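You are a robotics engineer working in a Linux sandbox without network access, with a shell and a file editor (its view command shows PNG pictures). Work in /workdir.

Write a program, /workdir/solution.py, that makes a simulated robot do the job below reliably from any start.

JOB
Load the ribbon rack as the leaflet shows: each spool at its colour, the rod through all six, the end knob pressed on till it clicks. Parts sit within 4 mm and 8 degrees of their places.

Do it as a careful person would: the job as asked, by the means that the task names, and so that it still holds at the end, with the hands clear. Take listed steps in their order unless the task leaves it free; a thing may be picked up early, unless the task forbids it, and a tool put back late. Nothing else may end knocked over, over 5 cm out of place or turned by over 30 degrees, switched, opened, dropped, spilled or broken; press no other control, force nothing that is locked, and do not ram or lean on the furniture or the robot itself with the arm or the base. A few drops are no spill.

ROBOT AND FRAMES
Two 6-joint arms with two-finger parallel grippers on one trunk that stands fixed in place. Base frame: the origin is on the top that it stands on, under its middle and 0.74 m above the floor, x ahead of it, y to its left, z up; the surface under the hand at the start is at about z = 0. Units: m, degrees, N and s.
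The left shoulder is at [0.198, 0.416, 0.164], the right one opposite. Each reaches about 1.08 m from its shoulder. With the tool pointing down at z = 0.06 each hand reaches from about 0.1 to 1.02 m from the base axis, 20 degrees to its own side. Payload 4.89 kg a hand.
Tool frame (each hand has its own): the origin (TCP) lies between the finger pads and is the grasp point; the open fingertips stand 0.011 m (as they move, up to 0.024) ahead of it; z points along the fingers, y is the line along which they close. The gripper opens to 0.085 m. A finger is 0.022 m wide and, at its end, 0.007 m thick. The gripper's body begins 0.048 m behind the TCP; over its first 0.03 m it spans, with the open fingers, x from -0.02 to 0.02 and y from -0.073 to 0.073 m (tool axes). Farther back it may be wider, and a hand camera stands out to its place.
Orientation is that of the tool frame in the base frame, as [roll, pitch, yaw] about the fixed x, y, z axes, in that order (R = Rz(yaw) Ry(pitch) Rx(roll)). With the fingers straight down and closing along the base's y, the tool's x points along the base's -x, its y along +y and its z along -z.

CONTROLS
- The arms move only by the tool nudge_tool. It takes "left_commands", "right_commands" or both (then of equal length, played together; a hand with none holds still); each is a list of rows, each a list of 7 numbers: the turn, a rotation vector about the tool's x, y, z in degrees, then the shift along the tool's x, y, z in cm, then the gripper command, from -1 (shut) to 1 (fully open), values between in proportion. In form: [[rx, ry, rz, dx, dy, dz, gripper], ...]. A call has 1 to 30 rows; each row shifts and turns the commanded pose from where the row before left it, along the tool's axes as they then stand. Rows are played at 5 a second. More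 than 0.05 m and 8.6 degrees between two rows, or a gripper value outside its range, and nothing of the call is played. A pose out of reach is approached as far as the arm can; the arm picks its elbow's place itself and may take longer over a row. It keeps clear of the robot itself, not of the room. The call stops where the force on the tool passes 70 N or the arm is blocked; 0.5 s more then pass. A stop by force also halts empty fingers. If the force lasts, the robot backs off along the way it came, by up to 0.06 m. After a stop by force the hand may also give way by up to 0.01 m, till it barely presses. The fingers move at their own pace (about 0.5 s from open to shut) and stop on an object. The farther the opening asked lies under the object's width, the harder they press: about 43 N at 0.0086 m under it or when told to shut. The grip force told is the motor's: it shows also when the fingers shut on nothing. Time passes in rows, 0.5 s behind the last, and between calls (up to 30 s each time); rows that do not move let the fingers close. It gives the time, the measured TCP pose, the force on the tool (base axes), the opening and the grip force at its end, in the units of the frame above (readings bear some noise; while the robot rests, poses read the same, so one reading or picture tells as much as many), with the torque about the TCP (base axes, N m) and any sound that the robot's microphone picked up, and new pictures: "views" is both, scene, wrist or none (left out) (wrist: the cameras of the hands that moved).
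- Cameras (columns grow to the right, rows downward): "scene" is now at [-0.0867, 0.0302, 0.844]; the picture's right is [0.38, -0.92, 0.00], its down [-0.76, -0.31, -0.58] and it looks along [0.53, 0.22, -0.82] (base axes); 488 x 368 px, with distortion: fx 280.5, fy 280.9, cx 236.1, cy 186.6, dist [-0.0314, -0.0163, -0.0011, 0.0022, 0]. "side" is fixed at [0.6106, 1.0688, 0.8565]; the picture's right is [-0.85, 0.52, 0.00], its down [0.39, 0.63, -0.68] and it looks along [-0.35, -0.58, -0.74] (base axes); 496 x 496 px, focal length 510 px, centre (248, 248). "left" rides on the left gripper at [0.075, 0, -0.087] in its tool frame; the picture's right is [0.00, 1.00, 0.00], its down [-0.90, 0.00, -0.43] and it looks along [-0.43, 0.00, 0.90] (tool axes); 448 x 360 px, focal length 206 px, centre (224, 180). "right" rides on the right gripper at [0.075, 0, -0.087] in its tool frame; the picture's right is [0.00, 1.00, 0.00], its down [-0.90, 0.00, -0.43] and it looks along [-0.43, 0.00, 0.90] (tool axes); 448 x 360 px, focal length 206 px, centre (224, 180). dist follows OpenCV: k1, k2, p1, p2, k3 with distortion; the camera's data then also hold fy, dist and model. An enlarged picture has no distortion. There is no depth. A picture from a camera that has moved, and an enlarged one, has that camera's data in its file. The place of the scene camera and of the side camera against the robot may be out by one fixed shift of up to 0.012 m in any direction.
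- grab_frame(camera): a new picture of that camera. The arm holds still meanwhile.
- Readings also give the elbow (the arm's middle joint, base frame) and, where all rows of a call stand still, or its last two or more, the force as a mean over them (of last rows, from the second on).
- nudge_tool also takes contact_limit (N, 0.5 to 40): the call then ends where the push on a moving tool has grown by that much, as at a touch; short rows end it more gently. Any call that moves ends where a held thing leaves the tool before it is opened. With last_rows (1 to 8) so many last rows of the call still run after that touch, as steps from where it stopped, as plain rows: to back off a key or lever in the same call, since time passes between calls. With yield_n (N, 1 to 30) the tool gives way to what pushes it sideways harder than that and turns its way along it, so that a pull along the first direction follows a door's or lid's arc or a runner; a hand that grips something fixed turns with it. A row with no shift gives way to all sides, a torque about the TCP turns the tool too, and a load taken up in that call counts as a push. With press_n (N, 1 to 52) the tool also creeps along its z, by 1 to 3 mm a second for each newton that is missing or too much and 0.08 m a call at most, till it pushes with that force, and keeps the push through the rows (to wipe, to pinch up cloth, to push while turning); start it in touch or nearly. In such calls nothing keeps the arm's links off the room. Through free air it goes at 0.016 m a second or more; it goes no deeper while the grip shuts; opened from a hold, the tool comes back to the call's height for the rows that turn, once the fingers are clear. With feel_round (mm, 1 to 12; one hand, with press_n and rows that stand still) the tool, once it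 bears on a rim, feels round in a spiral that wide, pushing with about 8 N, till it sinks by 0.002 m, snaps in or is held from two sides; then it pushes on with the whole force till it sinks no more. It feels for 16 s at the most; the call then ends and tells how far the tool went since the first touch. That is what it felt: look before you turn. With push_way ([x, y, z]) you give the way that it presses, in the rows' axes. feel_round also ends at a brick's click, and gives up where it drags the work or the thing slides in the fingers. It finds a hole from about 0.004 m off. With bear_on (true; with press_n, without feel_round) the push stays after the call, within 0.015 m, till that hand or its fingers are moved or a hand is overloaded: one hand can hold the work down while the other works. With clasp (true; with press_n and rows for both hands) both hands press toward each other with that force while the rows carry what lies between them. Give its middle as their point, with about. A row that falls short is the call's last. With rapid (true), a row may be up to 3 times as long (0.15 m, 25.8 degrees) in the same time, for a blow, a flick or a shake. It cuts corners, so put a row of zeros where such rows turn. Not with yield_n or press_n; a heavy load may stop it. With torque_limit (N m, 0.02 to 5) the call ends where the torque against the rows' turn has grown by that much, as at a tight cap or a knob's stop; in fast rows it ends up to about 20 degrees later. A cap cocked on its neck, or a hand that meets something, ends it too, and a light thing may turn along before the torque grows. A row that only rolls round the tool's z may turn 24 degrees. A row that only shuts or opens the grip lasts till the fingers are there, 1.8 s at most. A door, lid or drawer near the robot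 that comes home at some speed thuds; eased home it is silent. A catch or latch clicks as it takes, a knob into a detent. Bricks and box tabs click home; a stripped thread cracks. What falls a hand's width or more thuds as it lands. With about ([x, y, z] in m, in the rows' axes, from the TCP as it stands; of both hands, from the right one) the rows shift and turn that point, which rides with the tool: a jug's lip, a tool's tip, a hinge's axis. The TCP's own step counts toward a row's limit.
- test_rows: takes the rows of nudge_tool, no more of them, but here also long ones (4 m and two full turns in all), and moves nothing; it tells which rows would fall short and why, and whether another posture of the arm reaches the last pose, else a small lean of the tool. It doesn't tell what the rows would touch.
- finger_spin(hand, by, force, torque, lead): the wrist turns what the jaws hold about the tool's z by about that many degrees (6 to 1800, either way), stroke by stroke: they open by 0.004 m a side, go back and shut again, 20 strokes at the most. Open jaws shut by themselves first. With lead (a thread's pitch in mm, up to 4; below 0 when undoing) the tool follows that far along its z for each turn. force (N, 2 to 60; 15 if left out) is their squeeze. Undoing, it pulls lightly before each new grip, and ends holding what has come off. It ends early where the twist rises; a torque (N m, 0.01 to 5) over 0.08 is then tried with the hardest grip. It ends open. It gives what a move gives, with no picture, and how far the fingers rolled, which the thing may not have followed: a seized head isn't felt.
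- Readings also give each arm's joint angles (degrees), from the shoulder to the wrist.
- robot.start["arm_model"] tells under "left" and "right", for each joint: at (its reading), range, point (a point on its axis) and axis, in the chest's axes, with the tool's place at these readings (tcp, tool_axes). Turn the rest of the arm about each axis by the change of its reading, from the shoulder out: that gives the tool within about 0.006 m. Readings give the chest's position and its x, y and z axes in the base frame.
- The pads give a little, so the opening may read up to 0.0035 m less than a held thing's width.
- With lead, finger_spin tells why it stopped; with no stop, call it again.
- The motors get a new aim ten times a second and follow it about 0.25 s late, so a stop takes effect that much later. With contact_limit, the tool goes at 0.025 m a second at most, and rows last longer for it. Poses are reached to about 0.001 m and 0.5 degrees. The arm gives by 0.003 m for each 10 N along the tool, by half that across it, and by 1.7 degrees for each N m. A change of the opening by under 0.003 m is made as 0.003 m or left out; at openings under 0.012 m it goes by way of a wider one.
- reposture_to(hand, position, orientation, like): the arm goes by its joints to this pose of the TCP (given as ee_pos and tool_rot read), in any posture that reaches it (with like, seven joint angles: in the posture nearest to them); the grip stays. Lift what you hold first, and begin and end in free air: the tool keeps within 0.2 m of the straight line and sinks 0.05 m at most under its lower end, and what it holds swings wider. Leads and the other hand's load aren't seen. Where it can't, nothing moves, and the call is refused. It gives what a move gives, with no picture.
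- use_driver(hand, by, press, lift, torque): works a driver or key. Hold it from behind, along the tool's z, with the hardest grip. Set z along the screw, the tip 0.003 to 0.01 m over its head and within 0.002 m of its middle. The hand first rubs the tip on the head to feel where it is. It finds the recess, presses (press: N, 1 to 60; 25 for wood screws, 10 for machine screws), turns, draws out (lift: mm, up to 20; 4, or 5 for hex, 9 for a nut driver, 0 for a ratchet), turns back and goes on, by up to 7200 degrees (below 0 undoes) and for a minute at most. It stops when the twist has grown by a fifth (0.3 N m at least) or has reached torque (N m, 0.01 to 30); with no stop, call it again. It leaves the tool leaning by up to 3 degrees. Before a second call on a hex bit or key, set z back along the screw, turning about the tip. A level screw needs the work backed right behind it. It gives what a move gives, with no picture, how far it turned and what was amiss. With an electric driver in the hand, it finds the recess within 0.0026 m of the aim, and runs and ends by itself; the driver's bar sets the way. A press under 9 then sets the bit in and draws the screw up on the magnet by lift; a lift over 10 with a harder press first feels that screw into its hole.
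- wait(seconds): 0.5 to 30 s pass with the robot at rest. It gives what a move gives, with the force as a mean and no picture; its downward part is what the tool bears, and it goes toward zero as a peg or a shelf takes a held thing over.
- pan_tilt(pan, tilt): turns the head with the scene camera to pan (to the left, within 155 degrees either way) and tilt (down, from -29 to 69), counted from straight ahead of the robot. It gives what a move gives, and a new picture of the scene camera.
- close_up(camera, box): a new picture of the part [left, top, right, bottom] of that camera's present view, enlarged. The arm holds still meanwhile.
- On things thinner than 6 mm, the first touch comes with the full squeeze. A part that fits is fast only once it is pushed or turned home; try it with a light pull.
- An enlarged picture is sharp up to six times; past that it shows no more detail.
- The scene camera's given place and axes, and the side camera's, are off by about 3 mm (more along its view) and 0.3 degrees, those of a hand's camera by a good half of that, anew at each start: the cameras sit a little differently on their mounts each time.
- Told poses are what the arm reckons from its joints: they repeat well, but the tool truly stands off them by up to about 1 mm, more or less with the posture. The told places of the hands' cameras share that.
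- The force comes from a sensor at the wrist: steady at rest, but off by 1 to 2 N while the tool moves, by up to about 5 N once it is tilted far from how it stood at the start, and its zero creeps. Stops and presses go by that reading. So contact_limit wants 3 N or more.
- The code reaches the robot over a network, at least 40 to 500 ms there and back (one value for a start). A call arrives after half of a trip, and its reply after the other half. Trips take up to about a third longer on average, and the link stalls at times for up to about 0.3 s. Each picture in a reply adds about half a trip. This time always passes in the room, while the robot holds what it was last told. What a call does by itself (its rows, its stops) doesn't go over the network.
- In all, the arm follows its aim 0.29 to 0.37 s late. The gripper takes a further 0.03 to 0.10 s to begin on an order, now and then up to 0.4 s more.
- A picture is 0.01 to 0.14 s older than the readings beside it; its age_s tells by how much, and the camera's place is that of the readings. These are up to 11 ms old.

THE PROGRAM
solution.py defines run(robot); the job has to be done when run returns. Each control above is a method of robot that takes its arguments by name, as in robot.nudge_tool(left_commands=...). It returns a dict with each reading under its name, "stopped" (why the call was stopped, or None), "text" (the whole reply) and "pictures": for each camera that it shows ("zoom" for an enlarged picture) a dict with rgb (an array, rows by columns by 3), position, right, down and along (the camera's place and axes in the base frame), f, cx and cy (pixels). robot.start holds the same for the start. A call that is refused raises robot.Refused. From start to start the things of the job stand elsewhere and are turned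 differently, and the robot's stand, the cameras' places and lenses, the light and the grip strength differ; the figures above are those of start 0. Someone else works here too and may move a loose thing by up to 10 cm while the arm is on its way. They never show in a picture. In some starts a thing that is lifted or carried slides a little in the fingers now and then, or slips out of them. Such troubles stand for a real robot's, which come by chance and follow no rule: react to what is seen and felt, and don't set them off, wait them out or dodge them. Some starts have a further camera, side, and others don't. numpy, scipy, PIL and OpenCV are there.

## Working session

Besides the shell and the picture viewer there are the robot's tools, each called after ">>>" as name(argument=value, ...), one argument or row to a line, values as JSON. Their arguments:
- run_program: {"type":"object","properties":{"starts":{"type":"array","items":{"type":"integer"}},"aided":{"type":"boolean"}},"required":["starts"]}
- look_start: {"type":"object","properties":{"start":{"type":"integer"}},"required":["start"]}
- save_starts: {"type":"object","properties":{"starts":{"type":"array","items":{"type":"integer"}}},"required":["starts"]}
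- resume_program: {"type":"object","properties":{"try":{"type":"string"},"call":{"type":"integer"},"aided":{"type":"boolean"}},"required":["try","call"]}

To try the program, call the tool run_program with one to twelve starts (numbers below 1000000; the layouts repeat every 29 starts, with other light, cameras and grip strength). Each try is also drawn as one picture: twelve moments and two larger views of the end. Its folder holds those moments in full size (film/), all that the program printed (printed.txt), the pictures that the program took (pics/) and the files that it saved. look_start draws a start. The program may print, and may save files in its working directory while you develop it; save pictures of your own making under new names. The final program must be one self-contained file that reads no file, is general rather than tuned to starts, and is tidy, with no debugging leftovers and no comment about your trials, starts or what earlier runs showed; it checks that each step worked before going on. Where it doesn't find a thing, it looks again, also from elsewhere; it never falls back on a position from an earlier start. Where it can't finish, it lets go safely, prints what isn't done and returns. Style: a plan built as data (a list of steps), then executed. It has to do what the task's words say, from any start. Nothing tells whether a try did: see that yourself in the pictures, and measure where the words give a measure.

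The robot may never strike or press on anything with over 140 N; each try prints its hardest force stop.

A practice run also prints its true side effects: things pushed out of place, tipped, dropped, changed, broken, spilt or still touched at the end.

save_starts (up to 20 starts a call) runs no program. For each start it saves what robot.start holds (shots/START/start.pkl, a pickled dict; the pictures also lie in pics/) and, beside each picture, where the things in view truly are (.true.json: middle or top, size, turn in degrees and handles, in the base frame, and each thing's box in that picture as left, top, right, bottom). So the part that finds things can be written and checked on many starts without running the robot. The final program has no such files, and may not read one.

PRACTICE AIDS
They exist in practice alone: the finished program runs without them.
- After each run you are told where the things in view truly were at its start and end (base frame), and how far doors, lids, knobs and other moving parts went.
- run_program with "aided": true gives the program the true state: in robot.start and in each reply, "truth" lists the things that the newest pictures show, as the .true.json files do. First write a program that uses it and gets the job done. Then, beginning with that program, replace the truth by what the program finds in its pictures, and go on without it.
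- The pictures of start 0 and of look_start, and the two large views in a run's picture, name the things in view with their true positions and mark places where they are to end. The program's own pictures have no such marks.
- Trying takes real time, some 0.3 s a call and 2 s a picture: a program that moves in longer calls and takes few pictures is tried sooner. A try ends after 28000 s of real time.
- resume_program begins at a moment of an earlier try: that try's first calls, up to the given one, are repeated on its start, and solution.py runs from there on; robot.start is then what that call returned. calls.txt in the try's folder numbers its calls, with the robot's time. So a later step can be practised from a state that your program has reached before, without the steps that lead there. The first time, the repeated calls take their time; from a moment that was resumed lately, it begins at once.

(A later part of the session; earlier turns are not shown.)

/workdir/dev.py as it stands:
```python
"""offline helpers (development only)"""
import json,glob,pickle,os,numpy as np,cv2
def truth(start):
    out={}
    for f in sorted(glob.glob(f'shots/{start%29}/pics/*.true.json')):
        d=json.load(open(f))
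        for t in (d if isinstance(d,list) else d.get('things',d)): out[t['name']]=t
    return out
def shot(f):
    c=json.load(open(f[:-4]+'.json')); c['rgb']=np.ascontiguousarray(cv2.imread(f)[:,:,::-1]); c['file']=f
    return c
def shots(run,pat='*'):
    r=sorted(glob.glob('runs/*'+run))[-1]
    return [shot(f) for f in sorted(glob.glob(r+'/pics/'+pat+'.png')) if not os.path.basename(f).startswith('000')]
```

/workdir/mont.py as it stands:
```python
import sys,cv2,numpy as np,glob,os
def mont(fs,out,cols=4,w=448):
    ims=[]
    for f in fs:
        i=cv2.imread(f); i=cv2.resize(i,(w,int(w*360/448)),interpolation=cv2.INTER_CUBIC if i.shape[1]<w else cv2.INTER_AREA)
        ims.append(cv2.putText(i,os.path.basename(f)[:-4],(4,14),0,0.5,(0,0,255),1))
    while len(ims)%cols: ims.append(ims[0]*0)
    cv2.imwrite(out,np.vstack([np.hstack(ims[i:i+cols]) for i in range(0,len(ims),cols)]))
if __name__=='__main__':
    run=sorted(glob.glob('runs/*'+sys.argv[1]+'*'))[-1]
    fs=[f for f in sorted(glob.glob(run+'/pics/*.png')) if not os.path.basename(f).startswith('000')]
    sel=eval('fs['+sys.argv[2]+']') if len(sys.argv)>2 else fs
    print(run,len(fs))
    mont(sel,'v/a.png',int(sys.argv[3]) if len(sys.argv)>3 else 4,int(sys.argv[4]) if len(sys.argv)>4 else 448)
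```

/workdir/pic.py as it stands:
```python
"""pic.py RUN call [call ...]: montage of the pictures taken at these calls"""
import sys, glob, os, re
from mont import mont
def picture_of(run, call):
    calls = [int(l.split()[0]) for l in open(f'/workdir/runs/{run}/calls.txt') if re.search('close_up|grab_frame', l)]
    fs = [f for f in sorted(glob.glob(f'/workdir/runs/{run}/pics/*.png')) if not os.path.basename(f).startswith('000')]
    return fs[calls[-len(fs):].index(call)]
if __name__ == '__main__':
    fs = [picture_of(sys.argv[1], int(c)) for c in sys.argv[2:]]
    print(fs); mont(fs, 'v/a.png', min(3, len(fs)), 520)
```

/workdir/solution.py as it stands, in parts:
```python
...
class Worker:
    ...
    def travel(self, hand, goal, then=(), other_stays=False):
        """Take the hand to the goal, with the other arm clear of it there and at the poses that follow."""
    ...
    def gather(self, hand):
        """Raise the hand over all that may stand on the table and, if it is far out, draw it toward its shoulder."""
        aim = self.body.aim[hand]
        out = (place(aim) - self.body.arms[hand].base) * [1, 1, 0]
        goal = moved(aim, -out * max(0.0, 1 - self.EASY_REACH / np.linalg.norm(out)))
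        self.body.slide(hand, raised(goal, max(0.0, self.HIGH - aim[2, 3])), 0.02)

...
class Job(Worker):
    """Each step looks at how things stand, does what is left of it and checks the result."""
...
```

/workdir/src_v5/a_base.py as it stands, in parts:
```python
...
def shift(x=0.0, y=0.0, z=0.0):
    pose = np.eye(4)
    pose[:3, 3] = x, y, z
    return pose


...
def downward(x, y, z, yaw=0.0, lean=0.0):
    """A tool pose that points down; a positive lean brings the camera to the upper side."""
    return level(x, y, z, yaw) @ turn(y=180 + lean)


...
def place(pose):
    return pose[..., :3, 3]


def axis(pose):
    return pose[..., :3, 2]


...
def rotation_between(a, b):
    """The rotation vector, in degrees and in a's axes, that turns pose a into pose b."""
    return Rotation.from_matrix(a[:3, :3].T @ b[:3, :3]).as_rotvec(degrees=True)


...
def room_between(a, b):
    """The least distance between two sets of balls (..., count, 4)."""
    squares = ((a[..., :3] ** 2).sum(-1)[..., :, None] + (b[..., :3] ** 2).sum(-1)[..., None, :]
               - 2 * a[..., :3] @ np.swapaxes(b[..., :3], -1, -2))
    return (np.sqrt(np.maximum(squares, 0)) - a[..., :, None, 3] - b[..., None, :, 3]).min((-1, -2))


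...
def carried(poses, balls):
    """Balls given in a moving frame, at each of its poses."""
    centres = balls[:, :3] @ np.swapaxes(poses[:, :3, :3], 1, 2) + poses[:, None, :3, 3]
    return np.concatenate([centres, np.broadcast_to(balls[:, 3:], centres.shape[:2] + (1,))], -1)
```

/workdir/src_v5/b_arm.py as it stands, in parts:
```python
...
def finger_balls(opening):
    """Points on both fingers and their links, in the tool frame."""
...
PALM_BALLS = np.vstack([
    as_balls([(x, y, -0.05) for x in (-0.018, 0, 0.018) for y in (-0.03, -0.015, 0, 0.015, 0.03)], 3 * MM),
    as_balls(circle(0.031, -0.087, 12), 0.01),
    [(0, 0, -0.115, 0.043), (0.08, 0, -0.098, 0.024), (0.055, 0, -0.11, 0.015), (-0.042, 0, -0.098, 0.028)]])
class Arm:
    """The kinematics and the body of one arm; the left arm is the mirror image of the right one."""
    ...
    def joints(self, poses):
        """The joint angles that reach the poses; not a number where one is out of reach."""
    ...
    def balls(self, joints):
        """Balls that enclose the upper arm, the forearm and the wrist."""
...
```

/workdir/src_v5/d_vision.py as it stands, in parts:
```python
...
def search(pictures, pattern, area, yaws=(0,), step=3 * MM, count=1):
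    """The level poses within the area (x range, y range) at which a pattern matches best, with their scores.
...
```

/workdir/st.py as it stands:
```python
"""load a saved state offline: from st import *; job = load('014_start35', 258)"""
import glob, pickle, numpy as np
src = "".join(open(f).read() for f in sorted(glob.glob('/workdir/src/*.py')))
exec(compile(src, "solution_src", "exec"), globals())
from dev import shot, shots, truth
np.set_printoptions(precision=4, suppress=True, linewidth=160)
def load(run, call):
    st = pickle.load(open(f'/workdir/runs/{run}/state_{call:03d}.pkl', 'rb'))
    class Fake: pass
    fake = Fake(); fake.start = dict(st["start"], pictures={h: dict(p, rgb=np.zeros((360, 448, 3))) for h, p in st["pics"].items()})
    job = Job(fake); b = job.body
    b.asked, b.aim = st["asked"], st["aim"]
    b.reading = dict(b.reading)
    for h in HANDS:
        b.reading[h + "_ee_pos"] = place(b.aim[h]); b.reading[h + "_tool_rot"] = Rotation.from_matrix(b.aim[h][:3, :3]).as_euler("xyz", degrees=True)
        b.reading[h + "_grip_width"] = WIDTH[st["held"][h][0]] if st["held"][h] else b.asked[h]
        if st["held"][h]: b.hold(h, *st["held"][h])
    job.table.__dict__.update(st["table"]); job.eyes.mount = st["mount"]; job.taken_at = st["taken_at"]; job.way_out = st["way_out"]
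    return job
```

```bash
cd /workdir && cat > sheet.py <<'E'
"""sheet.py RUN first last: contact sheet of the pictures between two calls"""
import sys, re
from pic import picture_of
from PIL import Image, ImageDraw
run, lo, hi = sys.argv[1], int(sys.argv[2]), int(sys.argv[3])
w = int(sys.argv[4]) if len(sys.argv) > 4 else 220
h = w * 4 // 5
calls = [int(l.split()[0]) for l in open(f'runs/{run}/calls.txt') if re.search('close_up|grab_frame', l)]
a = [c for c in calls if lo <= c <= hi]
ims = []
for c in a:
    im = Image.open(picture_of(run, c)).convert('RGB'); im.thumbnail((w, h)); ImageDraw.Draw(im).text((2, 2), str(c), fill=(255, 0, 0)); ims.append(im)
n = min(len(ims), 1600 // w); W = Image.new('RGB', (w * n, h * ((len(ims) + n - 1) // n)))
for i, im in enumerate(ims): W.paste(im, (w * (i % n), h * (i // n)))
W.save('v/a.png'); print(a)
E
python3 sheet.py 041_start5333 470 620 200
```

```text
[471, 474, 477, 479, 485, 499, 501, 503, 506, 508, 510, 512, 515, 517, 519, 528, 530, 532, 535, 538, 540, 542, 544, 546, 549, 552, 571, 573, 575, 578, 581, 583, 585, 587, 589, 591, 598, 600, 602, 605, 608, 610, 612, 614, 616, 618]
```

View /workdir/v/a.png

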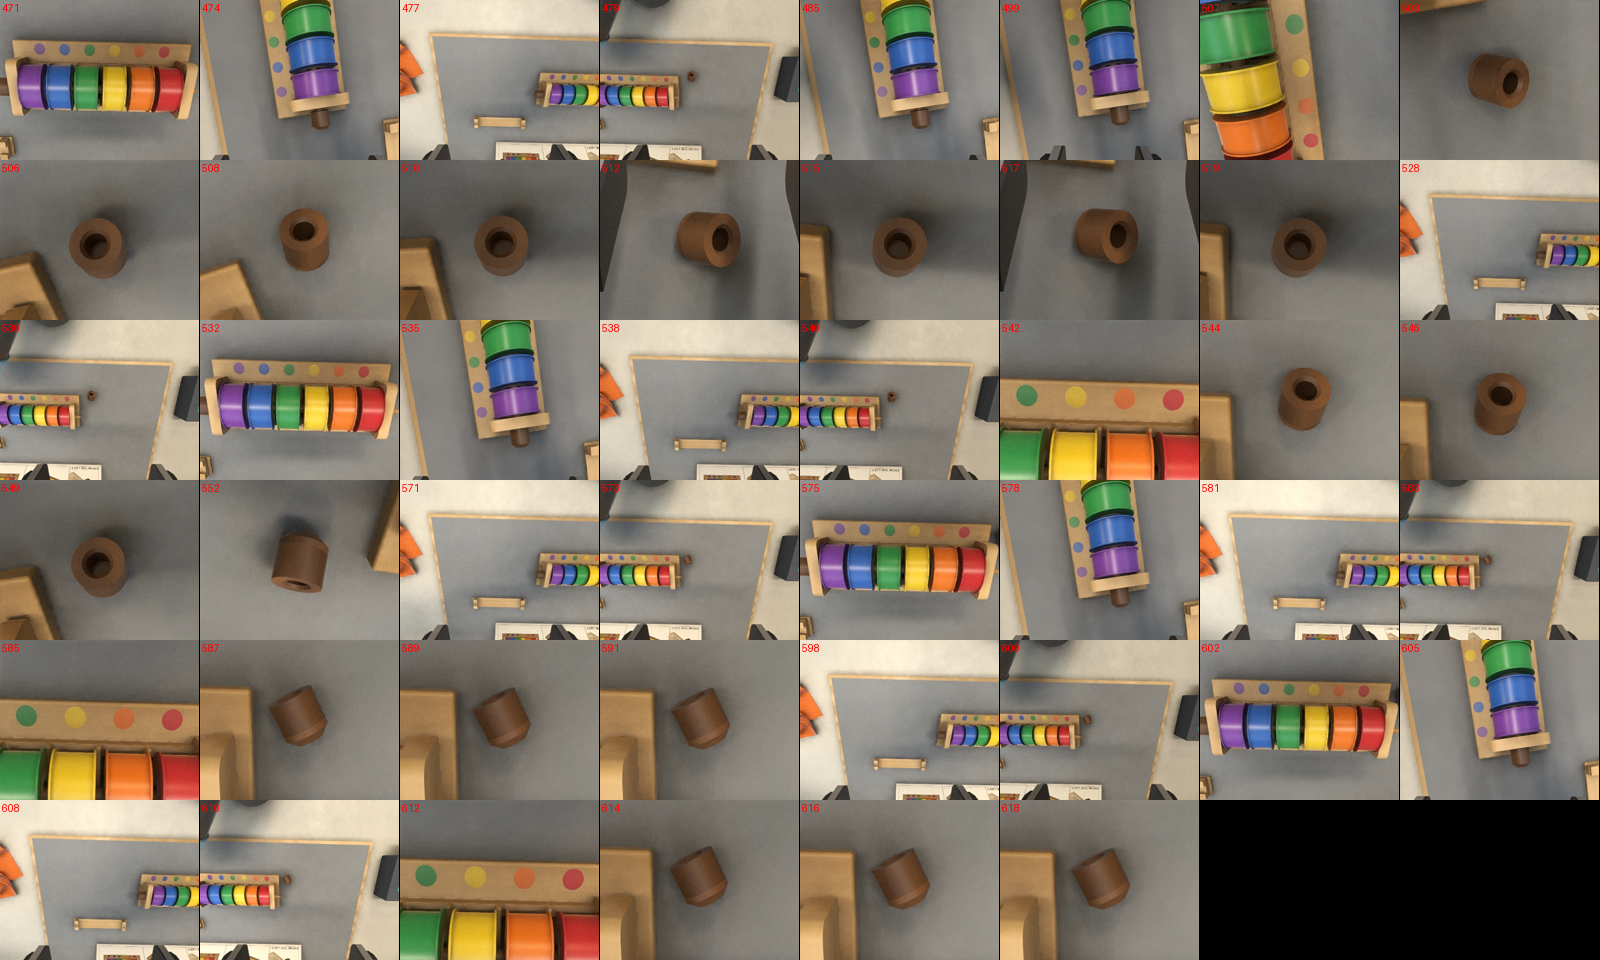

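```bash
cd /workdir && cat > probe.py <<'E'
def run(robot):
    lines = robot.start["text"].splitlines()
    print("\n".join(l for l in lines if not l.startswith(("right", "chest", "head")))[:1500])
E
cp probe.py solution.py; python3 sheet.py 041_start7529 200 262 300; sed -n 222,240p runs/041_start7529/calls.txt | tr '\n' ';'
```

```text
[204, 216, 234, 236, 238, 240, 242, 245, 259]
222 396.2 s nudge_tool;223 397.7 s wait;224 398.6 s nudge_tool;225 399.5 s nudge_tool;226 401.3 s nudge_tool;227 402.3 s nudge_tool;228 403.8 s nudge_tool;229 405.5 s nudge_tool;230 408.6 s nudge_tool;231 409.7 s nudge_tool;232 410.6 s nudge_tool;233 413.4 s nudge_tool;234 413.4 s close_up;235 416.8 s nudge_tool;236 416.9 s close_up;237 419.4 s nudge_tool;238 419.4 s close_up;239 421.6 s nudge_tool;240 421.7 s close_up;
```

>>> resume_program(
  try="041_start7529",
  call=222,
)

```text
start 7529: the program ran to its end; ended at 396 s after 0 calls; force stops 0; side effects: rib purple is still touched; picture: runs/042_start7529/film.png
truly, at the start (base frame, m): ribbon rack middle [0.276, 0.374, 0.04], turned 2.0 degrees; red ribbon spool middle [0.208, 0.017, 0.022], turned -111.0 degrees; orange ribbon spool middle [0.372, 0.472, 0.022], turned 85.0 degrees; yellow ribbon spool middle [0.21, 0.222, 0.022], turned -48.0 degrees; green ribbon spool middle [0.217, 0.653, 0.022], turned -87.0 degrees; blue ribbon spool middle [0.33, 0.68, 0.022], turned -51.0 degrees; purple ribbon spool middle [0.226, 0.471, 0.022], turned 104.0 degrees; spool rod middle [0.407, 0.139, 0.03], turned -177.0 degrees; rod end knob middle [0.383, 0.598, 0.02], turned 12.0 degrees; storage label middle [0.267, 0.825, 0.075], turned -90.0 degrees; label feeder middle [0.293, 0.825, 0.038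], turned -90.0 degrees; washing soda box middle [0.317, 0.965, 0.018], turned 3.0 degrees; rod rest middle [0.406, 0.141, 0.02], turned -87.0 degrees; liner box middle [0.317, 1.05, 0.02], turned -2.0 degrees; polishing cloth middle [0.285, -0.185, 0.019], its own corners [[0.326, -0.287, 0.002], [0.292, -0.167, 0.001], [0.291, -0.086, 0.001], [0.172, -0.256, 0.001]], 35% lying open; ribbon rack leaflet middle [0.57, 0.349, 0.142], turned -87.0 degrees
truly, at the end (base frame, m): ribbon rack middle [0.335, 0.311, 0.04], turned -99.0 degrees; red ribbon spool middle [0.353, 0.39, 0.051], turned -9.0 degrees; orange ribbon spool middle [0.349, 0.359, 0.051], turned 171.0 degrees; yellow ribbon spool middle [0.343, 0.326, 0.051], turned 171.0 degrees; green ribbon spool middle [0.338, 0.295, 0.051], turned 171.0 degrees; blue ribbon spool middle [0.333, 0.262, 0.051], turned 171.0 degrees; purple ribbon spool middle [0.222, 0.407, 0.065], turned 65.0 degrees; spool rod middle [0.407, 0.139, 0.03], turned -177.0 degrees; rod end knob middle [0.383, 0.598, 0.02], turned 12.0 degrees; grey work board middle [0.412, 0.342, 0.005], turned -87.0 degrees; rod rest middle [0.406, 0.141, 0.02], turned -87.0 degrees; ribbon rack leaflet middle [0.57, 0.349, 0.142], turned -87.0 degrees; polishing cloth middle [0.285, -0.185, 0.019], its own corners [[0.326, -0.287, 0.002], [0.292, -0.167, 0.001], [0.291, -0.086, 0.001], [0.172, -0.256, 0.001]], 35% lying open; storage label middle [0.267, 0.825, 0.075], turned -90.0 degrees; label feeder middle [0.293, 0.825, 0.038], turned -90.0 degrees
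clock: 396.2
left_ee_pos: [0.2244, 0.4168, 0.0767]
left_tool_rot: [-140.2, -33.8, -174.0]
left_ft_force: [-1.2, 4.2, 1.1]
left_wrist_torque: [-0.29, -0.24, 0.28]
left_grip_width: 0.0559
left_grasp_force: 38.9
left_joint angles: [-59.4, -10.5, 0.0, 144.8, 84.0, 87.8, -41.9]
left_elbow: [0.0269, 0.35, 0.5819]
left hand out of reach, approached as far as the arm can: row 4 (row 4: the arm would meet the robot's body; short by 0.024 m and 0.0 degrees)
left joints allow a turn about the tool's z of: [0.0, -70.0]
the left upper arm leant on something, up to 21 N
```

View /workdir/v/a.png

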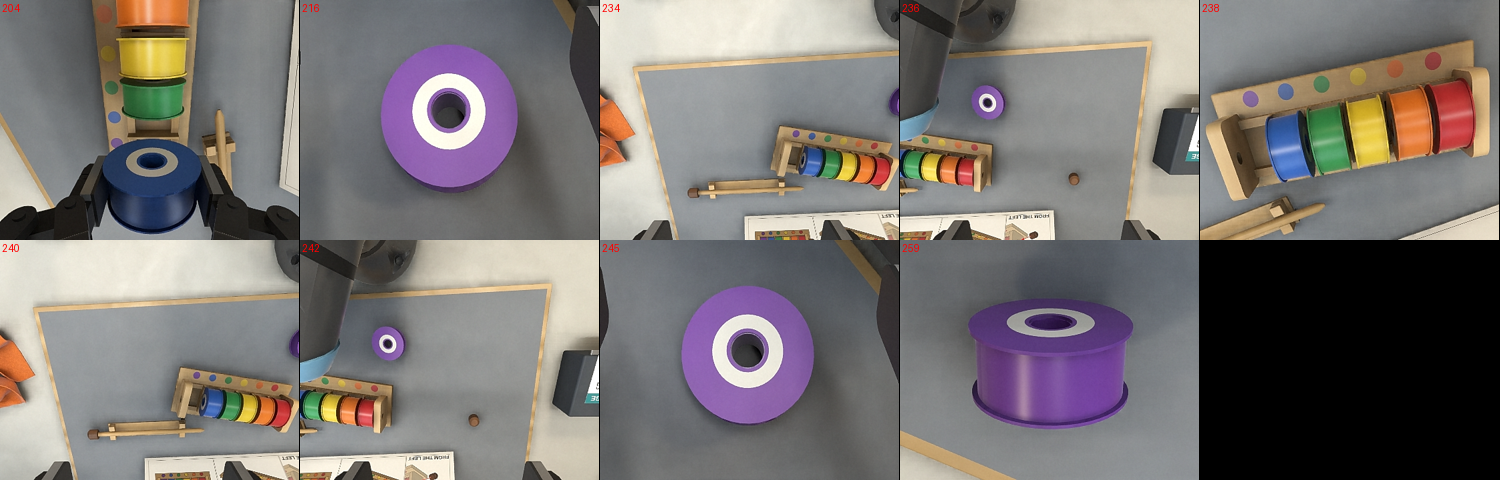

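```bash
cd /workdir && ls runs/*/log.txt | wc -l; grep -c "leant\|would meet" runs/*/log.txt | grep -v ":0"; cat devwrap.py | head -70; cat src/b_arm.py; grep -n "PALM_BALLS" -B1 -A14 src/a_base.py | sed -n 1,50p
```

```text
85


# ======== development logging (not part of the final file)
import time as _time, traceback as _tb
_LOG = []
def _log(*a):
    with open("log.txt", "a") as f: print(*a, file=f)
def _pp(p):
    return "None" if p is None else f"{np.round(place(p) * 1000, 1).tolist()} z{np.round(axis(p), 3).tolist()} yaw {yaw_of(p):.1f}"
_N = [0]; _TRUTH = {}
_call = Body.call
def _logged_call(self, control, **k):
    _N[0] += 1
    r = _call(self, control, **k)
    for t in r.get("truth") or []:
        if isinstance(t, dict): _TRUTH[t["name"]] = t
    hs = [h for h in HANDS if h + "_commands" in k]
    opts = {a: b for a, b in k.items() if not a.endswith("_commands")}
    txt = " ".join(f"{h} x{len(k[h + '_commands'])} at {np.round(place(self.pose(h)) * 1000, 1).tolist()} miss {np.round((place(self.pose(h)) - place(self.aim[h])) * 1000, 1).tolist()} {np.linalg.norm(rotation_between(self.pose(h), self.aim[h])):.2f}deg F {np.round(self.force(h), 1).tolist()} w {self.opening(h) * 1000:.1f}" for h in hs)
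    extra = [l for l in r["text"].split("\n") if any(w in l.lower() for w in ("sound", "click", "thud", "heard", "short"))]
    _log(f"  #{_N[0]} t={r.get('clock')} {'' if control == 'nudge_tool' else control} {str(opts).replace('contact_limit', 'cl') if opts else ''} {txt} {('STOP ' + ('touch' if 'changed by as much' in r['stopped'] else r['stopped'])) if r.get('stopped') else ''} {extra or ''}")
    return r
Body.call = _logged_call
_fit = fit
_DEPTH = [0]
def fit(pictures, shapes, guess, *a, **k):
    r = _fit(pictures, shapes, guess, *a, **k)
    if not _DEPTH[0]:
        _log(f"    fit {_pp(r[0])} moved {np.round((place(r[0]) - place(guess)) * 1000, 1).tolist()} found {[round(float(v), 2) for v in r[1]] if len(r[1]) < 9 else round(float(np.mean(r[1])), 2)}" + (f" mount {np.round(place(r[2]) * 1000, 2).tolist()} {np.round(rotation_between(np.eye(4), r[2]), 2).tolist()}" if "mount_freedom" in k else ""))
    return r
_locate = Worker.locate
def _logged_locate(self, name, pictures, area):
    _DEPTH[0] += 1
    try: r = _locate(self, name, pictures, area)
    finally: _DEPTH[0] -= 1
    t = _TRUTH.get({"rack": "ribbon rack", "rod": "spool rod", "knob": "rod end knob"}.get(name, name + " ribbon spool"))
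    e = ""
    if t and r is not None:
        c = r @ {"rack": shift(0, -0.0055, 0.031), "rod": shift(z=-ROD_LENGTH / 2)}.get(name, np.eye(4))
        e = f"ERR {np.round((place(c) - t['centre']) * 1000, 1).tolist()} true yaw {t['yaw']} tilt {t['tilt']}"
    _log(f"    locate {name}: {_pp(r)} {e}")
    return r
Worker.locate = _logged_locate
_tinit = Trouble.__init__
def _logged_trouble(self, *a):
    _log("!! TROUBLE", *a); _tinit(self, *a)
Trouble.__init__ = _logged_trouble
import pickle as _pickle, base64 as _b64, zlib as _zlib
def _save(job, what):
    b = job.body
    st = dict(what=what, table=job.table.__dict__, mount=job.eyes.mount, asked=b.asked, held=b.held, taken_at=job.taken_at, way_out=job.way_out, checked=job.eyes.checked, clicked=b.clicked, offsets=job.eyes.offsets, cast=job.eyes.cast, aim=b.aim, n=_N[0],
              start={k: v for k, v in _START[0].items() if k not in ("truth", "pictures", "text")},
              pics={h: {k: v for k, v in _START[0]["pictures"][h].items() if k != "rgb"} for h in HANDS})
    with open(f"state_{_N[0]:03d}.pkl", "wb") as f: _pickle.dump(st, f)
_START = [None]; _RESUME = None
_jinit = Job.__init__
def _job_init(self, robot):
    if _RESUME is None:
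        _START[0] = robot.start
        return _jinit(self, robot)
    st = _pickle.loads(_zlib.decompress(_b64.b64decode(_RESUME)))
    class Fake: pass
    fake = Fake(); fake.start = _START[0] = dict(st["start"], pictures={h: dict(p, rgb=np.zeros((360, 448, 3))) for h, p in st["pics"].items()})
    _jinit(self, fake)
    b = self.body; b.robot = robot; b.asked, b.aim = st["asked"], st["aim"]
    self.table.__dict__.update(st["table"]); self.eyes.mount = st["mount"]; _N[0] = st["n"]
    for h, v in st["held"].items():
        if v: b.hold(h, *v)
    self.taken_at, self.way_out, self.eyes.checked = st["taken_at"], st["way_out"], st["checked"]; b.clicked = st.get("clicked", False); self.eyes.offsets = st.get("offsets", self.eyes.offsets); self.eyes.cast = st.get("cast", self.eyes.cast)
    b.call("wait", seconds=0.5)


# ---------------------------------------------------------------- the arms

def fingertip(opening):
    """How far the fingertips stand ahead of the TCP at this opening."""
    return math.sqrt(0.0575 ** 2 - (opening / 2 - 0.0055) ** 2) - 0.033


def finger_balls(opening):
    """Points on both fingers and their links, in the tool frame."""
    tip, inner = fingertip(opening), opening / 2
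    pad = [(inner + out, tip - back) for back, thick in ((0, 7 * MM), (0.009, 8 * MM), (0.018, 0.01), (0.028, 0.013))
           for out in (0, thick)]
    links = [(inner + out, tip - back) for out, back in ((0, 0.038), (0.015, 0.036), (0.03, 0.042), (0.031, 0.054))]
    knuckle = max(inner + 0.031, 0.064)
    links += [(links[-1][0] + (knuckle - links[-1][0]) * s, links[-1][1] + (-0.1 - links[-1][1]) * s)
              for s in (0.25, 0.5, 0.75, 1)]
    points = [(x, side * y, z) for outline, half in ((pad, FINGER_HALF), (links, 0.015))
              for y, z in outline for x in (-half, 0, half) for side in (-1, 1)]
    return as_balls(points)


PALM_BALLS = np.vstack([
    as_balls([(x, y, -0.05) for x in (-0.018, 0, 0.018) for y in (-0.03, -0.015, 0, 0.015, 0.03)], 3 * MM),
    as_balls(circle(0.031, -0.087, 12), 0.01),
    [(0, 0, -0.115, 0.043), (0.08, 0, -0.098, 0.024), (0.055, 0, -0.11, 0.015), (-0.042, 0, -0.098, 0.028)]])


class Arm:
    """The kinematics and the body of one arm; the left arm is the mirror image of the right one."""

    UPPER, FORE, OFFSET, WRIST, TOOL = 0.425, 0.392, 0.134, 0.1, 0.242
    LOW = np.array([-160, -85, 20, -55, 22, -170])
    HIGH = np.array([160, 100, 161, 262, 158, 170])

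    def __init__(self, hand, start):
        self.mirror = np.array([1.0, -1.0 if hand == "left" else 1.0, 1.0])
        self.base = np.array(start["arm_model"][hand]["point"][0]) + start["chest position"]
        self.column = as_balls([self.base - UP * drop for drop in (-0.01, 0.04, 0.09, 0.14)], 0.072)

    def joints(self, poses):
        """The joint angles that reach the poses; not a number where one is out of reach."""
        x, z = poses[..., :3, 0] * self.mirror, axis(poses) * self.mirror
        wrist = (place(poses) - self.base) * self.mirror - self.TOOL * z
        with np.errstate(invalid="ignore"):
            pan = (np.arctan2(wrist[..., 1], wrist[..., 0])
                   - np.arcsin(self.OFFSET / np.hypot(wrist[..., 0], wrist[..., 1])))
            ahead, aside = self._headings(pan)
            pitch = np.arctan2(-z[..., 2], (z * ahead).sum(-1))
            out = (wrist * ahead).sum(-1) - self.WRIST * np.sin(pitch)
            high = wrist[..., 2] - self.WRIST * np.cos(pitch)
            elbow = np.arccos((out ** 2 + high ** 2 - self.UPPER ** 2 - self.FORE ** 2) / (2 * self.UPPER * self.FORE))
        lift = np.arctan2(out, high) - np.arctan2(self.FORE * np.sin(elbow), self.UPPER + self.FORE * np.cos(elbow))
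        back = -self._pointing(ahead, pitch)
        roll = np.arctan2((x * np.cross(z, back)).sum(-1), (x * back).sum(-1))
        swing = np.arccos(np.clip((z * aside).sum(-1), -1, 1))
        return np.degrees(np.stack([pan, lift, elbow, lift + elbow + np.pi / 2 - pitch, swing, roll], -1))

    def slack(self, joints):
        """How many degrees the joints stay inside their ranges."""
        return np.nan_to_num(np.minimum(joints - self.LOW, self.HIGH - joints).min(-1), nan=-360.0)

    def poses(self, joints):
        _, _, _, link, wrist, z = self._chain(joints)
        roll = np.radians(joints[..., 5:])
        x = (-link * np.cos(roll) - np.cross(z, link) * np.sin(roll)) * self.mirror
        poses = np.tile(np.eye(4), joints.shape[:-1] + (1, 1))
        poses[..., :3, 3] = (wrist + self.TOOL * z) * self.mirror + self.base
        z = z * self.mirror
        poses[..., :3, :3] = np.stack([x, np.cross(z, x), z], -1)
        return poses

    def balls(self, joints):
        """Balls that enclose the upper arm, the forearm and the wrist."""
        aside, elbow, end, link, wrist, z = self._chain(joints)
        bend = end + self.OFFSET * aside

        def along(*rods):
            parts = [as_balls((a + (b - a) * s) * self.mirror + self.base, radius)
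                     for a, b, radius, count in rods for s in np.linspace(0, 1, count)]
            return np.stack(parts, -2)

        return (along((0.06 * aside, 0.155 * aside, 0.064, 3), (0.138 * aside, elbow + 0.138 * aside, 0.058, 9)),
                along((elbow, elbow + 0.15 * aside, 0.062, 3), (elbow, end, 0.048, 9)),
                along((end, bend, 0.047, 4), (bend - 0.015 * link, wrist, 0.047, 3),
                      (wrist - 0.015 * z, wrist + 0.1 * z, 0.046, 4)))

    def _chain(self, joints):
        pan, lift, elbow, bend, swing, _ = np.moveaxis(np.radians(joints), -1, 0)
        ahead, aside = self._headings(pan)
        pitch = lift + elbow + np.pi / 2 - bend
        middle = self.UPPER * self._pointing(ahead, lift)
        end = middle + self.FORE * self._pointing(ahead, lift + elbow)
        link = self._pointing(ahead, pitch)
        z = np.sin(swing)[..., None] * self._pointing(ahead, pitch + np.pi / 2) + np.cos(swing)[..., None] * aside
        return aside, middle, end, link, end + self.OFFSET * aside + self.WRIST * link, z

    @staticmethod
    def _headings(pan):
        cos, sin, zero = np.cos(pan), np.sin(pan), np.zeros_like(pan)
        return np.stack([cos, sin, zero], -1), np.stack([-sin, cos, zero], -1)

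    @staticmethod
    def _pointing(ahead, from_upright):
        return np.sin(from_upright)[..., None] * ahead + np.cos(from_upright)[..., None] * UP
```

>>> resume_program(
  try="041_start7529",
  call=221,
)

```text
start 7529: the program ran to its end; ended at 395 s after 0 calls; force stops 0; side effects: rib purple is still touched; picture: runs/043_start7529/film.png
truly, at the start (base frame, m): ribbon rack middle [0.276, 0.374, 0.04], turned 2.0 degrees; red ribbon spool middle [0.208, 0.017, 0.022], turned -111.0 degrees; orange ribbon spool middle [0.372, 0.472, 0.022], turned 85.0 degrees; yellow ribbon spool middle [0.21, 0.222, 0.022], turned -48.0 degrees; green ribbon spool middle [0.217, 0.653, 0.022], turned -87.0 degrees; blue ribbon spool middle [0.33, 0.68, 0.022], turned -51.0 degrees; purple ribbon spool middle [0.226, 0.471, 0.022], turned 104.0 degrees; spool rod middle [0.407, 0.139, 0.03], turned -177.0 degrees; rod end knob middle [0.383, 0.598, 0.02], turned 12.0 degrees; storage label middle [0.267, 0.825, 0.075], turned -90.0 degrees; label feeder middle [0.293, 0.825, 0.038], turned -90.0 degrees; washing soda box middle [0.317, 0.965, 0.018], turned 3.0 degrees; rod rest middle [0.406, 0.141, 0.02], turned -87.0 degrees; liner box middle [0.317, 1.05, 0.02], turned -2.0 degrees; polishing cloth middle [0.285, -0.185, 0.019], its own corners [[0.326, -0.287, 0.002], [0.292, -0.167, 0.001], [0.291, -0.086, 0.001], [0.172, -0.256, 0.001]], 35% lying open; ribbon rack leaflet middle [0.57, 0.349, 0.142], turned -87.0 degrees
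truly, at the end (base frame, m): ribbon rack middle [0.335, 0.311, 0.04], turned -99.0 degrees; red ribbon spool middle [0.353, 0.39, 0.051], turned -9.0 degrees; orange ribbon spool middle [0.349, 0.359, 0.051], turned 171.0 degrees; yellow ribbon spool middle [0.343, 0.326, 0.051], turned 171.0 degrees; green ribbon spool middle [0.338, 0.295, 0.051], turned 171.0 degrees; blue ribbon spool middle [0.333, 0.262, 0.051], turned 171.0 degrees; purple ribbon spool middle [0.235, 0.404, 0.089], turned 76.0 degrees; spool rod middle [0.407, 0.139, 0.03], turned -177.0 degrees; rod end knob middle [0.383, 0.598, 0.02], turned 12.0 degrees; grey work board middle [0.412, 0.342, 0.005], turned -87.0 degrees; ribbon rack leaflet middle [0.57, 0.349, 0.142], turned -87.0 degrees; rod rest middle [0.406, 0.141, 0.02], turned -87.0 degrees; polishing cloth middle [0.285, -0.185, 0.019], its own corners [[0.326, -0.287, 0.002], [0.292, -0.167, 0.001], [0.291, -0.086, 0.001], [0.172, -0.256, 0.001]], 35% lying open; storage label middle [0.267, 0.825, 0.075], turned -90.0 degrees; label feeder middle [0.293, 0.825, 0.038], turned -90.0 degrees
clock: 394.7
left_ee_pos: [0.2379, 0.4131, 0.1008]
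left_tool_rot: [-151.7, -40.8, -157.8]
left_ft_force: [12.0, 22.3, -6.5]
left_wrist_torque: [-0.06, -0.44, 0.31]
left_grip_width: 0.0559
left_grasp_force: 39.0
left_joint angles: [-56.1, -14.2, 0.0, 141.8, 79.6, 85.9, -25.0]
left_elbow: [0.0079, 0.33, 0.5759]
left hand out of reach, approached as far as the arm can: row 8 (row 8: the arm would meet the robot's body; short by 0.008 m and 4.0 degrees)
left joints allow a turn about the tool's z of: [0.0, -20.0]
the left upper arm leant on something, up to 22 N
```

```bash
cd /workdir && ls shots | tr '\n' ' ' | cut -c1-300; echo; cat > /tmp/s1.py <<'E'
from st import *
import pickle
n=7529%29
cands=[s for s in map(int,__import__('os').listdir('shots')) if s%29==n]
print(n,cands)
start=pickle.load(open(f'shots/{cands[0]}/start.pkl','rb'))
arm=Arm('left',start); print(arm.base, start['arm_model']['left']['point'])
for pos,rot in (([0.2379, 0.4131, 0.1008],[-151.7, -40.8, -157.8]),([0.2244, 0.4168, 0.0767],[-140.2, -33.8, -174.0])):
    p=shift(*pos); p[:3,:3]=Rotation.from_euler('xyz',rot,degrees=True).as_matrix()
    j=arm.joints(p[None]); print(j)
    up,fo,wr=arm.balls(j)
    tool=carried(p[None],np.vstack([PALM_BALLS,finger_balls(0.056)]))
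    for nm,a in (('tool',tool),('wrist',wr),('fore',fo)):
        for nm2,b in (('upper',up[0]),('column',arm.column)):
            d=np.linalg.norm(a[0][:,None,:3]-b[None,:,:3],axis=-1)-a[0][:,None,3]-b[None,:,3]
            i,k=np.unravel_index(d.argmin(),d.shape); print(nm,nm2,round(d.min()*1000,1),i,k, a[0][i], b[k])
E
PYTHONPATH=.:/tmp:$PYTHONPATH python3 /tmp/s1.py; ls runs/043_start7529/film
```

```text
0 1 10 11 12 13 14 15 16 17 18 19 2 20 21 213 22 23 24 25 26 27 28 3 300 301 302 303 304 305 306 307 308 309 310 311 312 313 314 315 316 317 318 319 320 321 322 323 324 325 326 327 328 329 330 331 332 333 334 335 336 337 338 339 340 341 342 343 344 345 346 347 348 349 350 351 352 353 354 355 356 357

18 [308, 337, 18]
[0.06   0.4201 0.1639] [[0.06, 0.42, 0.0], [0.198, 0.4163, 0.0], [0.198, 0.4163, 0.0], [0.0673, 0.433, 0.4248], [0.0778, 0.8248, 0.4339], [0.2047, 0.8214, 0.4339], [0.2074, 0.9216, 0.3341]]
[[-56.102  -14.1998 141.8459  79.5805  85.8373 -25.0462]]
tool upper 24.7 41 2 [0.2448 0.3724 0.1073 0.    ] [0.1887 0.3337 0.1639 0.064 ]
tool column 69.7 42 2 [0.2015 0.4213 0.0822 0.    ] [0.06   0.4201 0.0739 0.072 ]
wrist upper 91.7 10 2 [0.2881 0.5063 0.1954 0.046 ] [0.1887 0.3337 0.1639 0.064 ]
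wrist column 126.8 10 0 [0.2881 0.5063 0.1954 0.046 ] [0.06   0.4201 0.1739 0.072 ]
fore upper -108.0 2 11 [0.1264 0.2499 0.5759 0.062 ] [0.1164 0.2566 0.5759 0.058 ]
fore column 135.1 10 0 [0.1533 0.559  0.3664 0.048 ] [0.06   0.4201 0.1739 0.072 ]
[[-59.4298 -10.5516 144.8118  83.9697  87.8147 -41.903 ]]
tool upper 13.7 95 2 [0.2451 0.3884 0.13   0.    ] [0.1935 0.3413 0.1639 0.064 ]
tool column 49.2 28 0 [0.1934 0.4766 0.1838 0.024 ] [0.06   0.4201 0.1739 0.072 ]
wrist upper 80.7 10 2 [0.2753 0.5135 0.1674 0.046 ] [0.1935 0.3413 0.1639 0.064 ]
wrist column 116.8 10 0 [0.2753 0.5135 0.1674 0.046 ] [0.06   0.4201 0.1739 0.072 ]
fore upper -108.0 2 11 [0.1496 0.2768 0.5817 0.062 ] [0.1392 0.2829 0.5817 0.058 ]
fore column 117.8 10 0 [0.1454 0.5646 0.3423 0.048 ] [0.06   0.4201 0.1739 0.072 ]
00_0s.png
01_22s.png
02_43s.png
03_75s.png
04_97s.png
05_124s.png
06_148s.png
07_186s.png
08_219s.png
09_275s.png
10_323s.png
11_395s.png
```

View /workdir/runs/043_start7529/film.png

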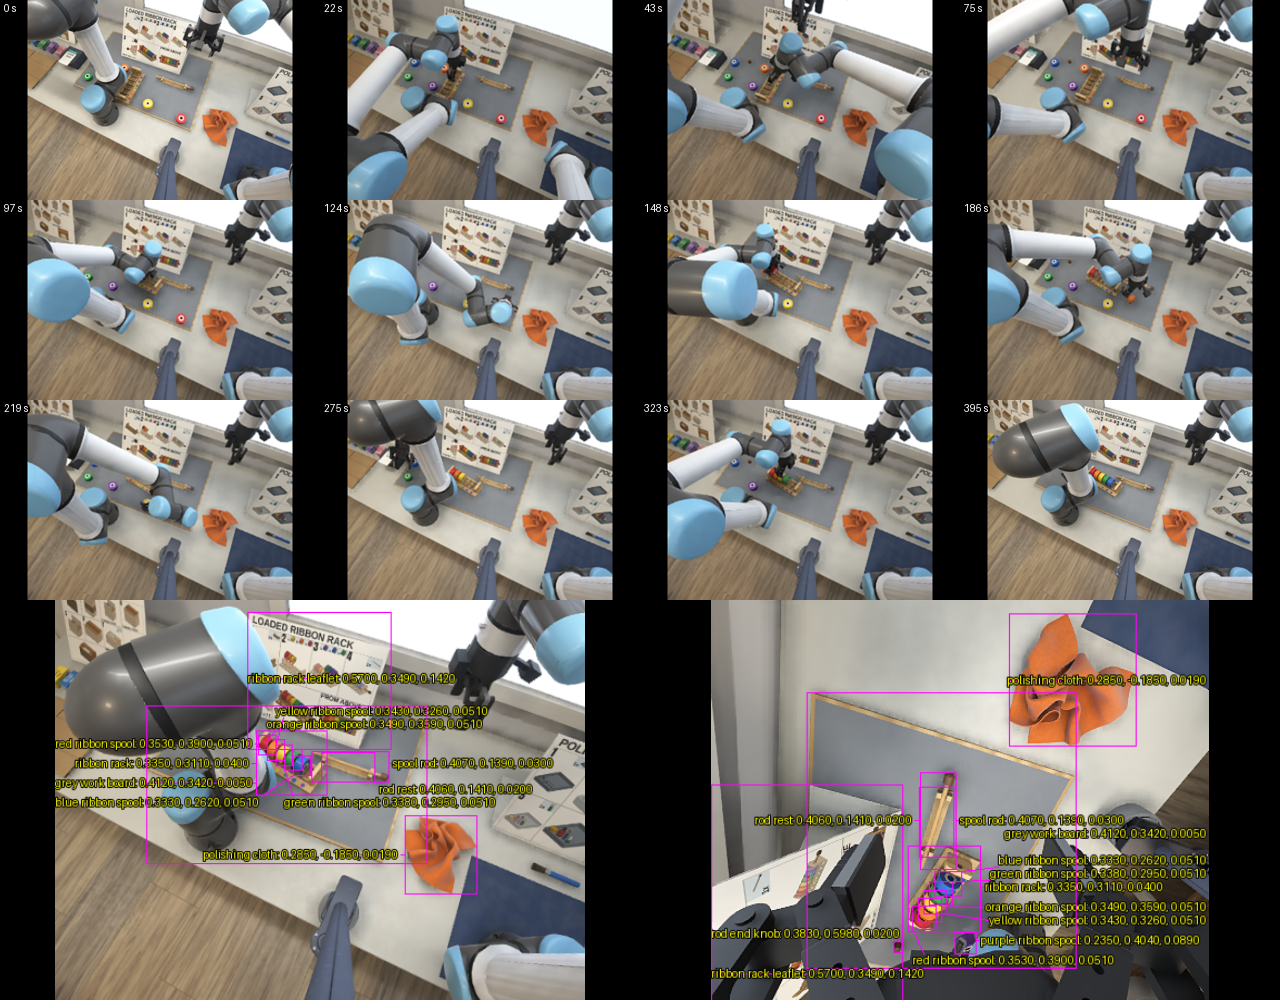

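```bash
cd /workdir && cat build.sh && sed -n 150,269p src/a_base.py | grep -n "def \|class " && cat > x_self.py <<'E'


def run(robot):
    import pickle
    job = Job(robot); body = job.body; hand = "left"; arm = body.arms[hand]
    job.gather("left"); job.gather("right")
    job.travel("right", downward(0.3, -0.6, 0.4))
    job.travel(hand, downward(0.38, 0.5, 0.32))
    rng = np.random.default_rng(1)
    def self_room(joints):
        poses = arm.poses(joints)
        upper, fore, wrist = arm.balls(joints)
        held = carried(poses, np.vstack([PALM_BALLS, finger_balls(0.085)]))
        end = np.concatenate([wrist, held], 1)
        return np.min([room_between(end, arm.column), room_between(end, upper), room_between(held, fore)], 0)
    now = arm.joints(body.aim[hand]); out = []; shown = 0
    while len(out) < 450:
        q = np.array([now[0], rng.uniform(-50, 50), rng.uniform(100, 160), rng.uniform(-40, 200), rng.uniform(25, 155), rng.uniform(-170, 170)])
        p = arm.poses(q[None])[0]
        if not (0.0 < p[2, 3] < 0.5) or axis(p)[2] > 0.1: continue
        if self_room(q[None])[0] > -0.02: continue
        path = np.linspace(now, q, 200); r = self_room(path)
        a = np.argmax(r < 0.055); b = np.argmax(r < -0.02)
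        if a == 0 or b <= a: continue
        qs = np.vstack([np.linspace(now, path[a], 11)[1:], np.linspace(path[a], path[b], 21)[1:]])
        last, rows = body.aim[hand], []
        for pose in arm.poses(qs):
            rows.append([float(v) for v in (*rotation_between(last, pose), *(last[:3, :3].T @ (place(pose) - place(last)) * 100), 1)]); last = pose
        try: text = robot.test_rows(left_commands=rows)["text"]
        except robot.Refused as e: text = "REFUSED " + str(e)
        if shown < 2: print(text[:500]); shown += 1
        out.append((qs, text))
    pickle.dump((out, {k: v for k, v in robot.start.items() if k in ("arm_model", "chest position")}), open("self.pkl", "wb"))
E
cat src/*.py x_self.py > solution.py
```

```text
#!/bin/bash
# ./build.sh dev | final
cd /workdir
if [ "$1" = final ]; then cat src/*.py > solution.py; else cat src/*.py devwrap.py $2 > solution.py; fi
python3 -c "import ast;ast.parse(open('solution.py').read())" && wc -l solution.py
3:def rotation_between(a, b):
8:def straight(a, b, step=0.01, swing=5.0):
19:def middle_of(points):
23:def line(first, last, count):
27:def circle(radius, z=0.0, count=48):
32:class Solid:
35:    def __init__(self, pose, half, is_round=False):
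39:    def distance(self, points):
48:    def skin(self, step=0.012):
60:def block(pose, xs, ys, zs):
66:def drum(pose, radius, zs):
71:def solids_of(name, pose):
89:def room_around(balls, solids, enough=0.04):
101:def room_between(a, b):
108:def as_balls(points, radius=0.0):
113:def balls_of(name, pose):
117:def carried(poses, balls):
```

>>> run_program(
  starts=[18],
)

```text
start 18: the program ran to its end; ended at 160 s after 454 calls; force stops 0; side effects: none; picture: runs/044_start18/film.png
truly, at the start (base frame, m): ribbon rack middle [0.276, 0.374, 0.04], turned 2.0 degrees; red ribbon spool middle [0.208, 0.017, 0.022], turned -111.0 degrees; orange ribbon spool middle [0.372, 0.472, 0.022], turned 85.0 degrees; yellow ribbon spool middle [0.21, 0.222, 0.022], turned -48.0 degrees; green ribbon spool middle [0.217, 0.653, 0.022], turned -87.0 degrees; blue ribbon spool middle [0.33, 0.68, 0.022], turned -51.0 degrees; purple ribbon spool middle [0.226, 0.471, 0.022], turned 104.0 degrees; spool rod middle [0.407, 0.139, 0.03], turned -177.0 degrees; rod end knob middle [0.383, 0.598, 0.02], turned 12.0 degrees; storage label middle [0.267, 0.825, 0.075], turned -90.0 degrees; label feeder middle [0.293, 0.825, 0.038], turned -90.0 degrees; washing soda box middle [0.317, 0.965, 0.018], turned 3.0 degrees; rod rest middle [0.406, 0.141, 0.02], turned -87.0 degrees; liner box middle [0.317, 1.05, 0.02], turned -2.0 degrees; polishing cloth middle [0.285, -0.185, 0.019], its own corners [[0.326, -0.287, 0.002], [0.292, -0.167, 0.001], [0.291, -0.086, 0.001], [0.172, -0.256, 0.001]], 35% lying open; ribbon rack leaflet middle [0.57, 0.349, 0.142], turned -87.0 degrees
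truly, at the end (base frame, m): ribbon rack middle [0.276, 0.374, 0.04], turned 2.0 degrees; red ribbon spool middle [0.208, 0.017, 0.022], turned -111.0 degrees; orange ribbon spool middle [0.372, 0.472, 0.022], turned 85.0 degrees; yellow ribbon spool middle [0.21, 0.222, 0.022], turned -48.0 degrees; green ribbon spool middle [0.217, 0.653, 0.022], turned -87.0 degrees; blue ribbon spool middle [0.33, 0.68, 0.022], turned -51.0 degrees; purple ribbon spool middle [0.226, 0.471, 0.022], turned 104.0 degrees; spool rod middle [0.407, 0.139, 0.03], turned -177.0 degrees; rod end knob middle [0.383, 0.598, 0.02], turned 12.0 degrees; ribbon rack leaflet middle [0.57, 0.349, 0.142], turned -87.0 degrees; grey work board middle [0.412, 0.342, 0.005], turned -87.0 degrees; polishing kit leaflet middle [0.496, -0.52, 0.133], turned -90.0 degrees; wax stick middle [0.307, -0.735, 0.039], turned -90.0 degrees; paste wax tin middle [0.317, -0.655, 0.017], turned -90.0 degrees; detailing brush middle [0.334, -0.505, 0.009], turned 175.0 degrees; trim polish bottle middle [0.309, -0.805, 0.049], turned -90.0 degrees
left hand would fall short: row 20, 21, 22, 23, 24, 25, 26, 27, 28, 29, 30 (row 20: the arm would meet the robot's body; short by 0.003 m and 1.0 degrees; no clear posture reaches the last pose from here; it does with the tool turned by [4.0, 8.0, -12.0] degrees about the base axes)
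left hand would fall short: row 23, 24, 25, 26, 27, 28, 29, 30 (row 23: the arm would meet the robot's body; short by 0.004 m and 1.0 degrees; no clear posture reaches the last pose from here)
```

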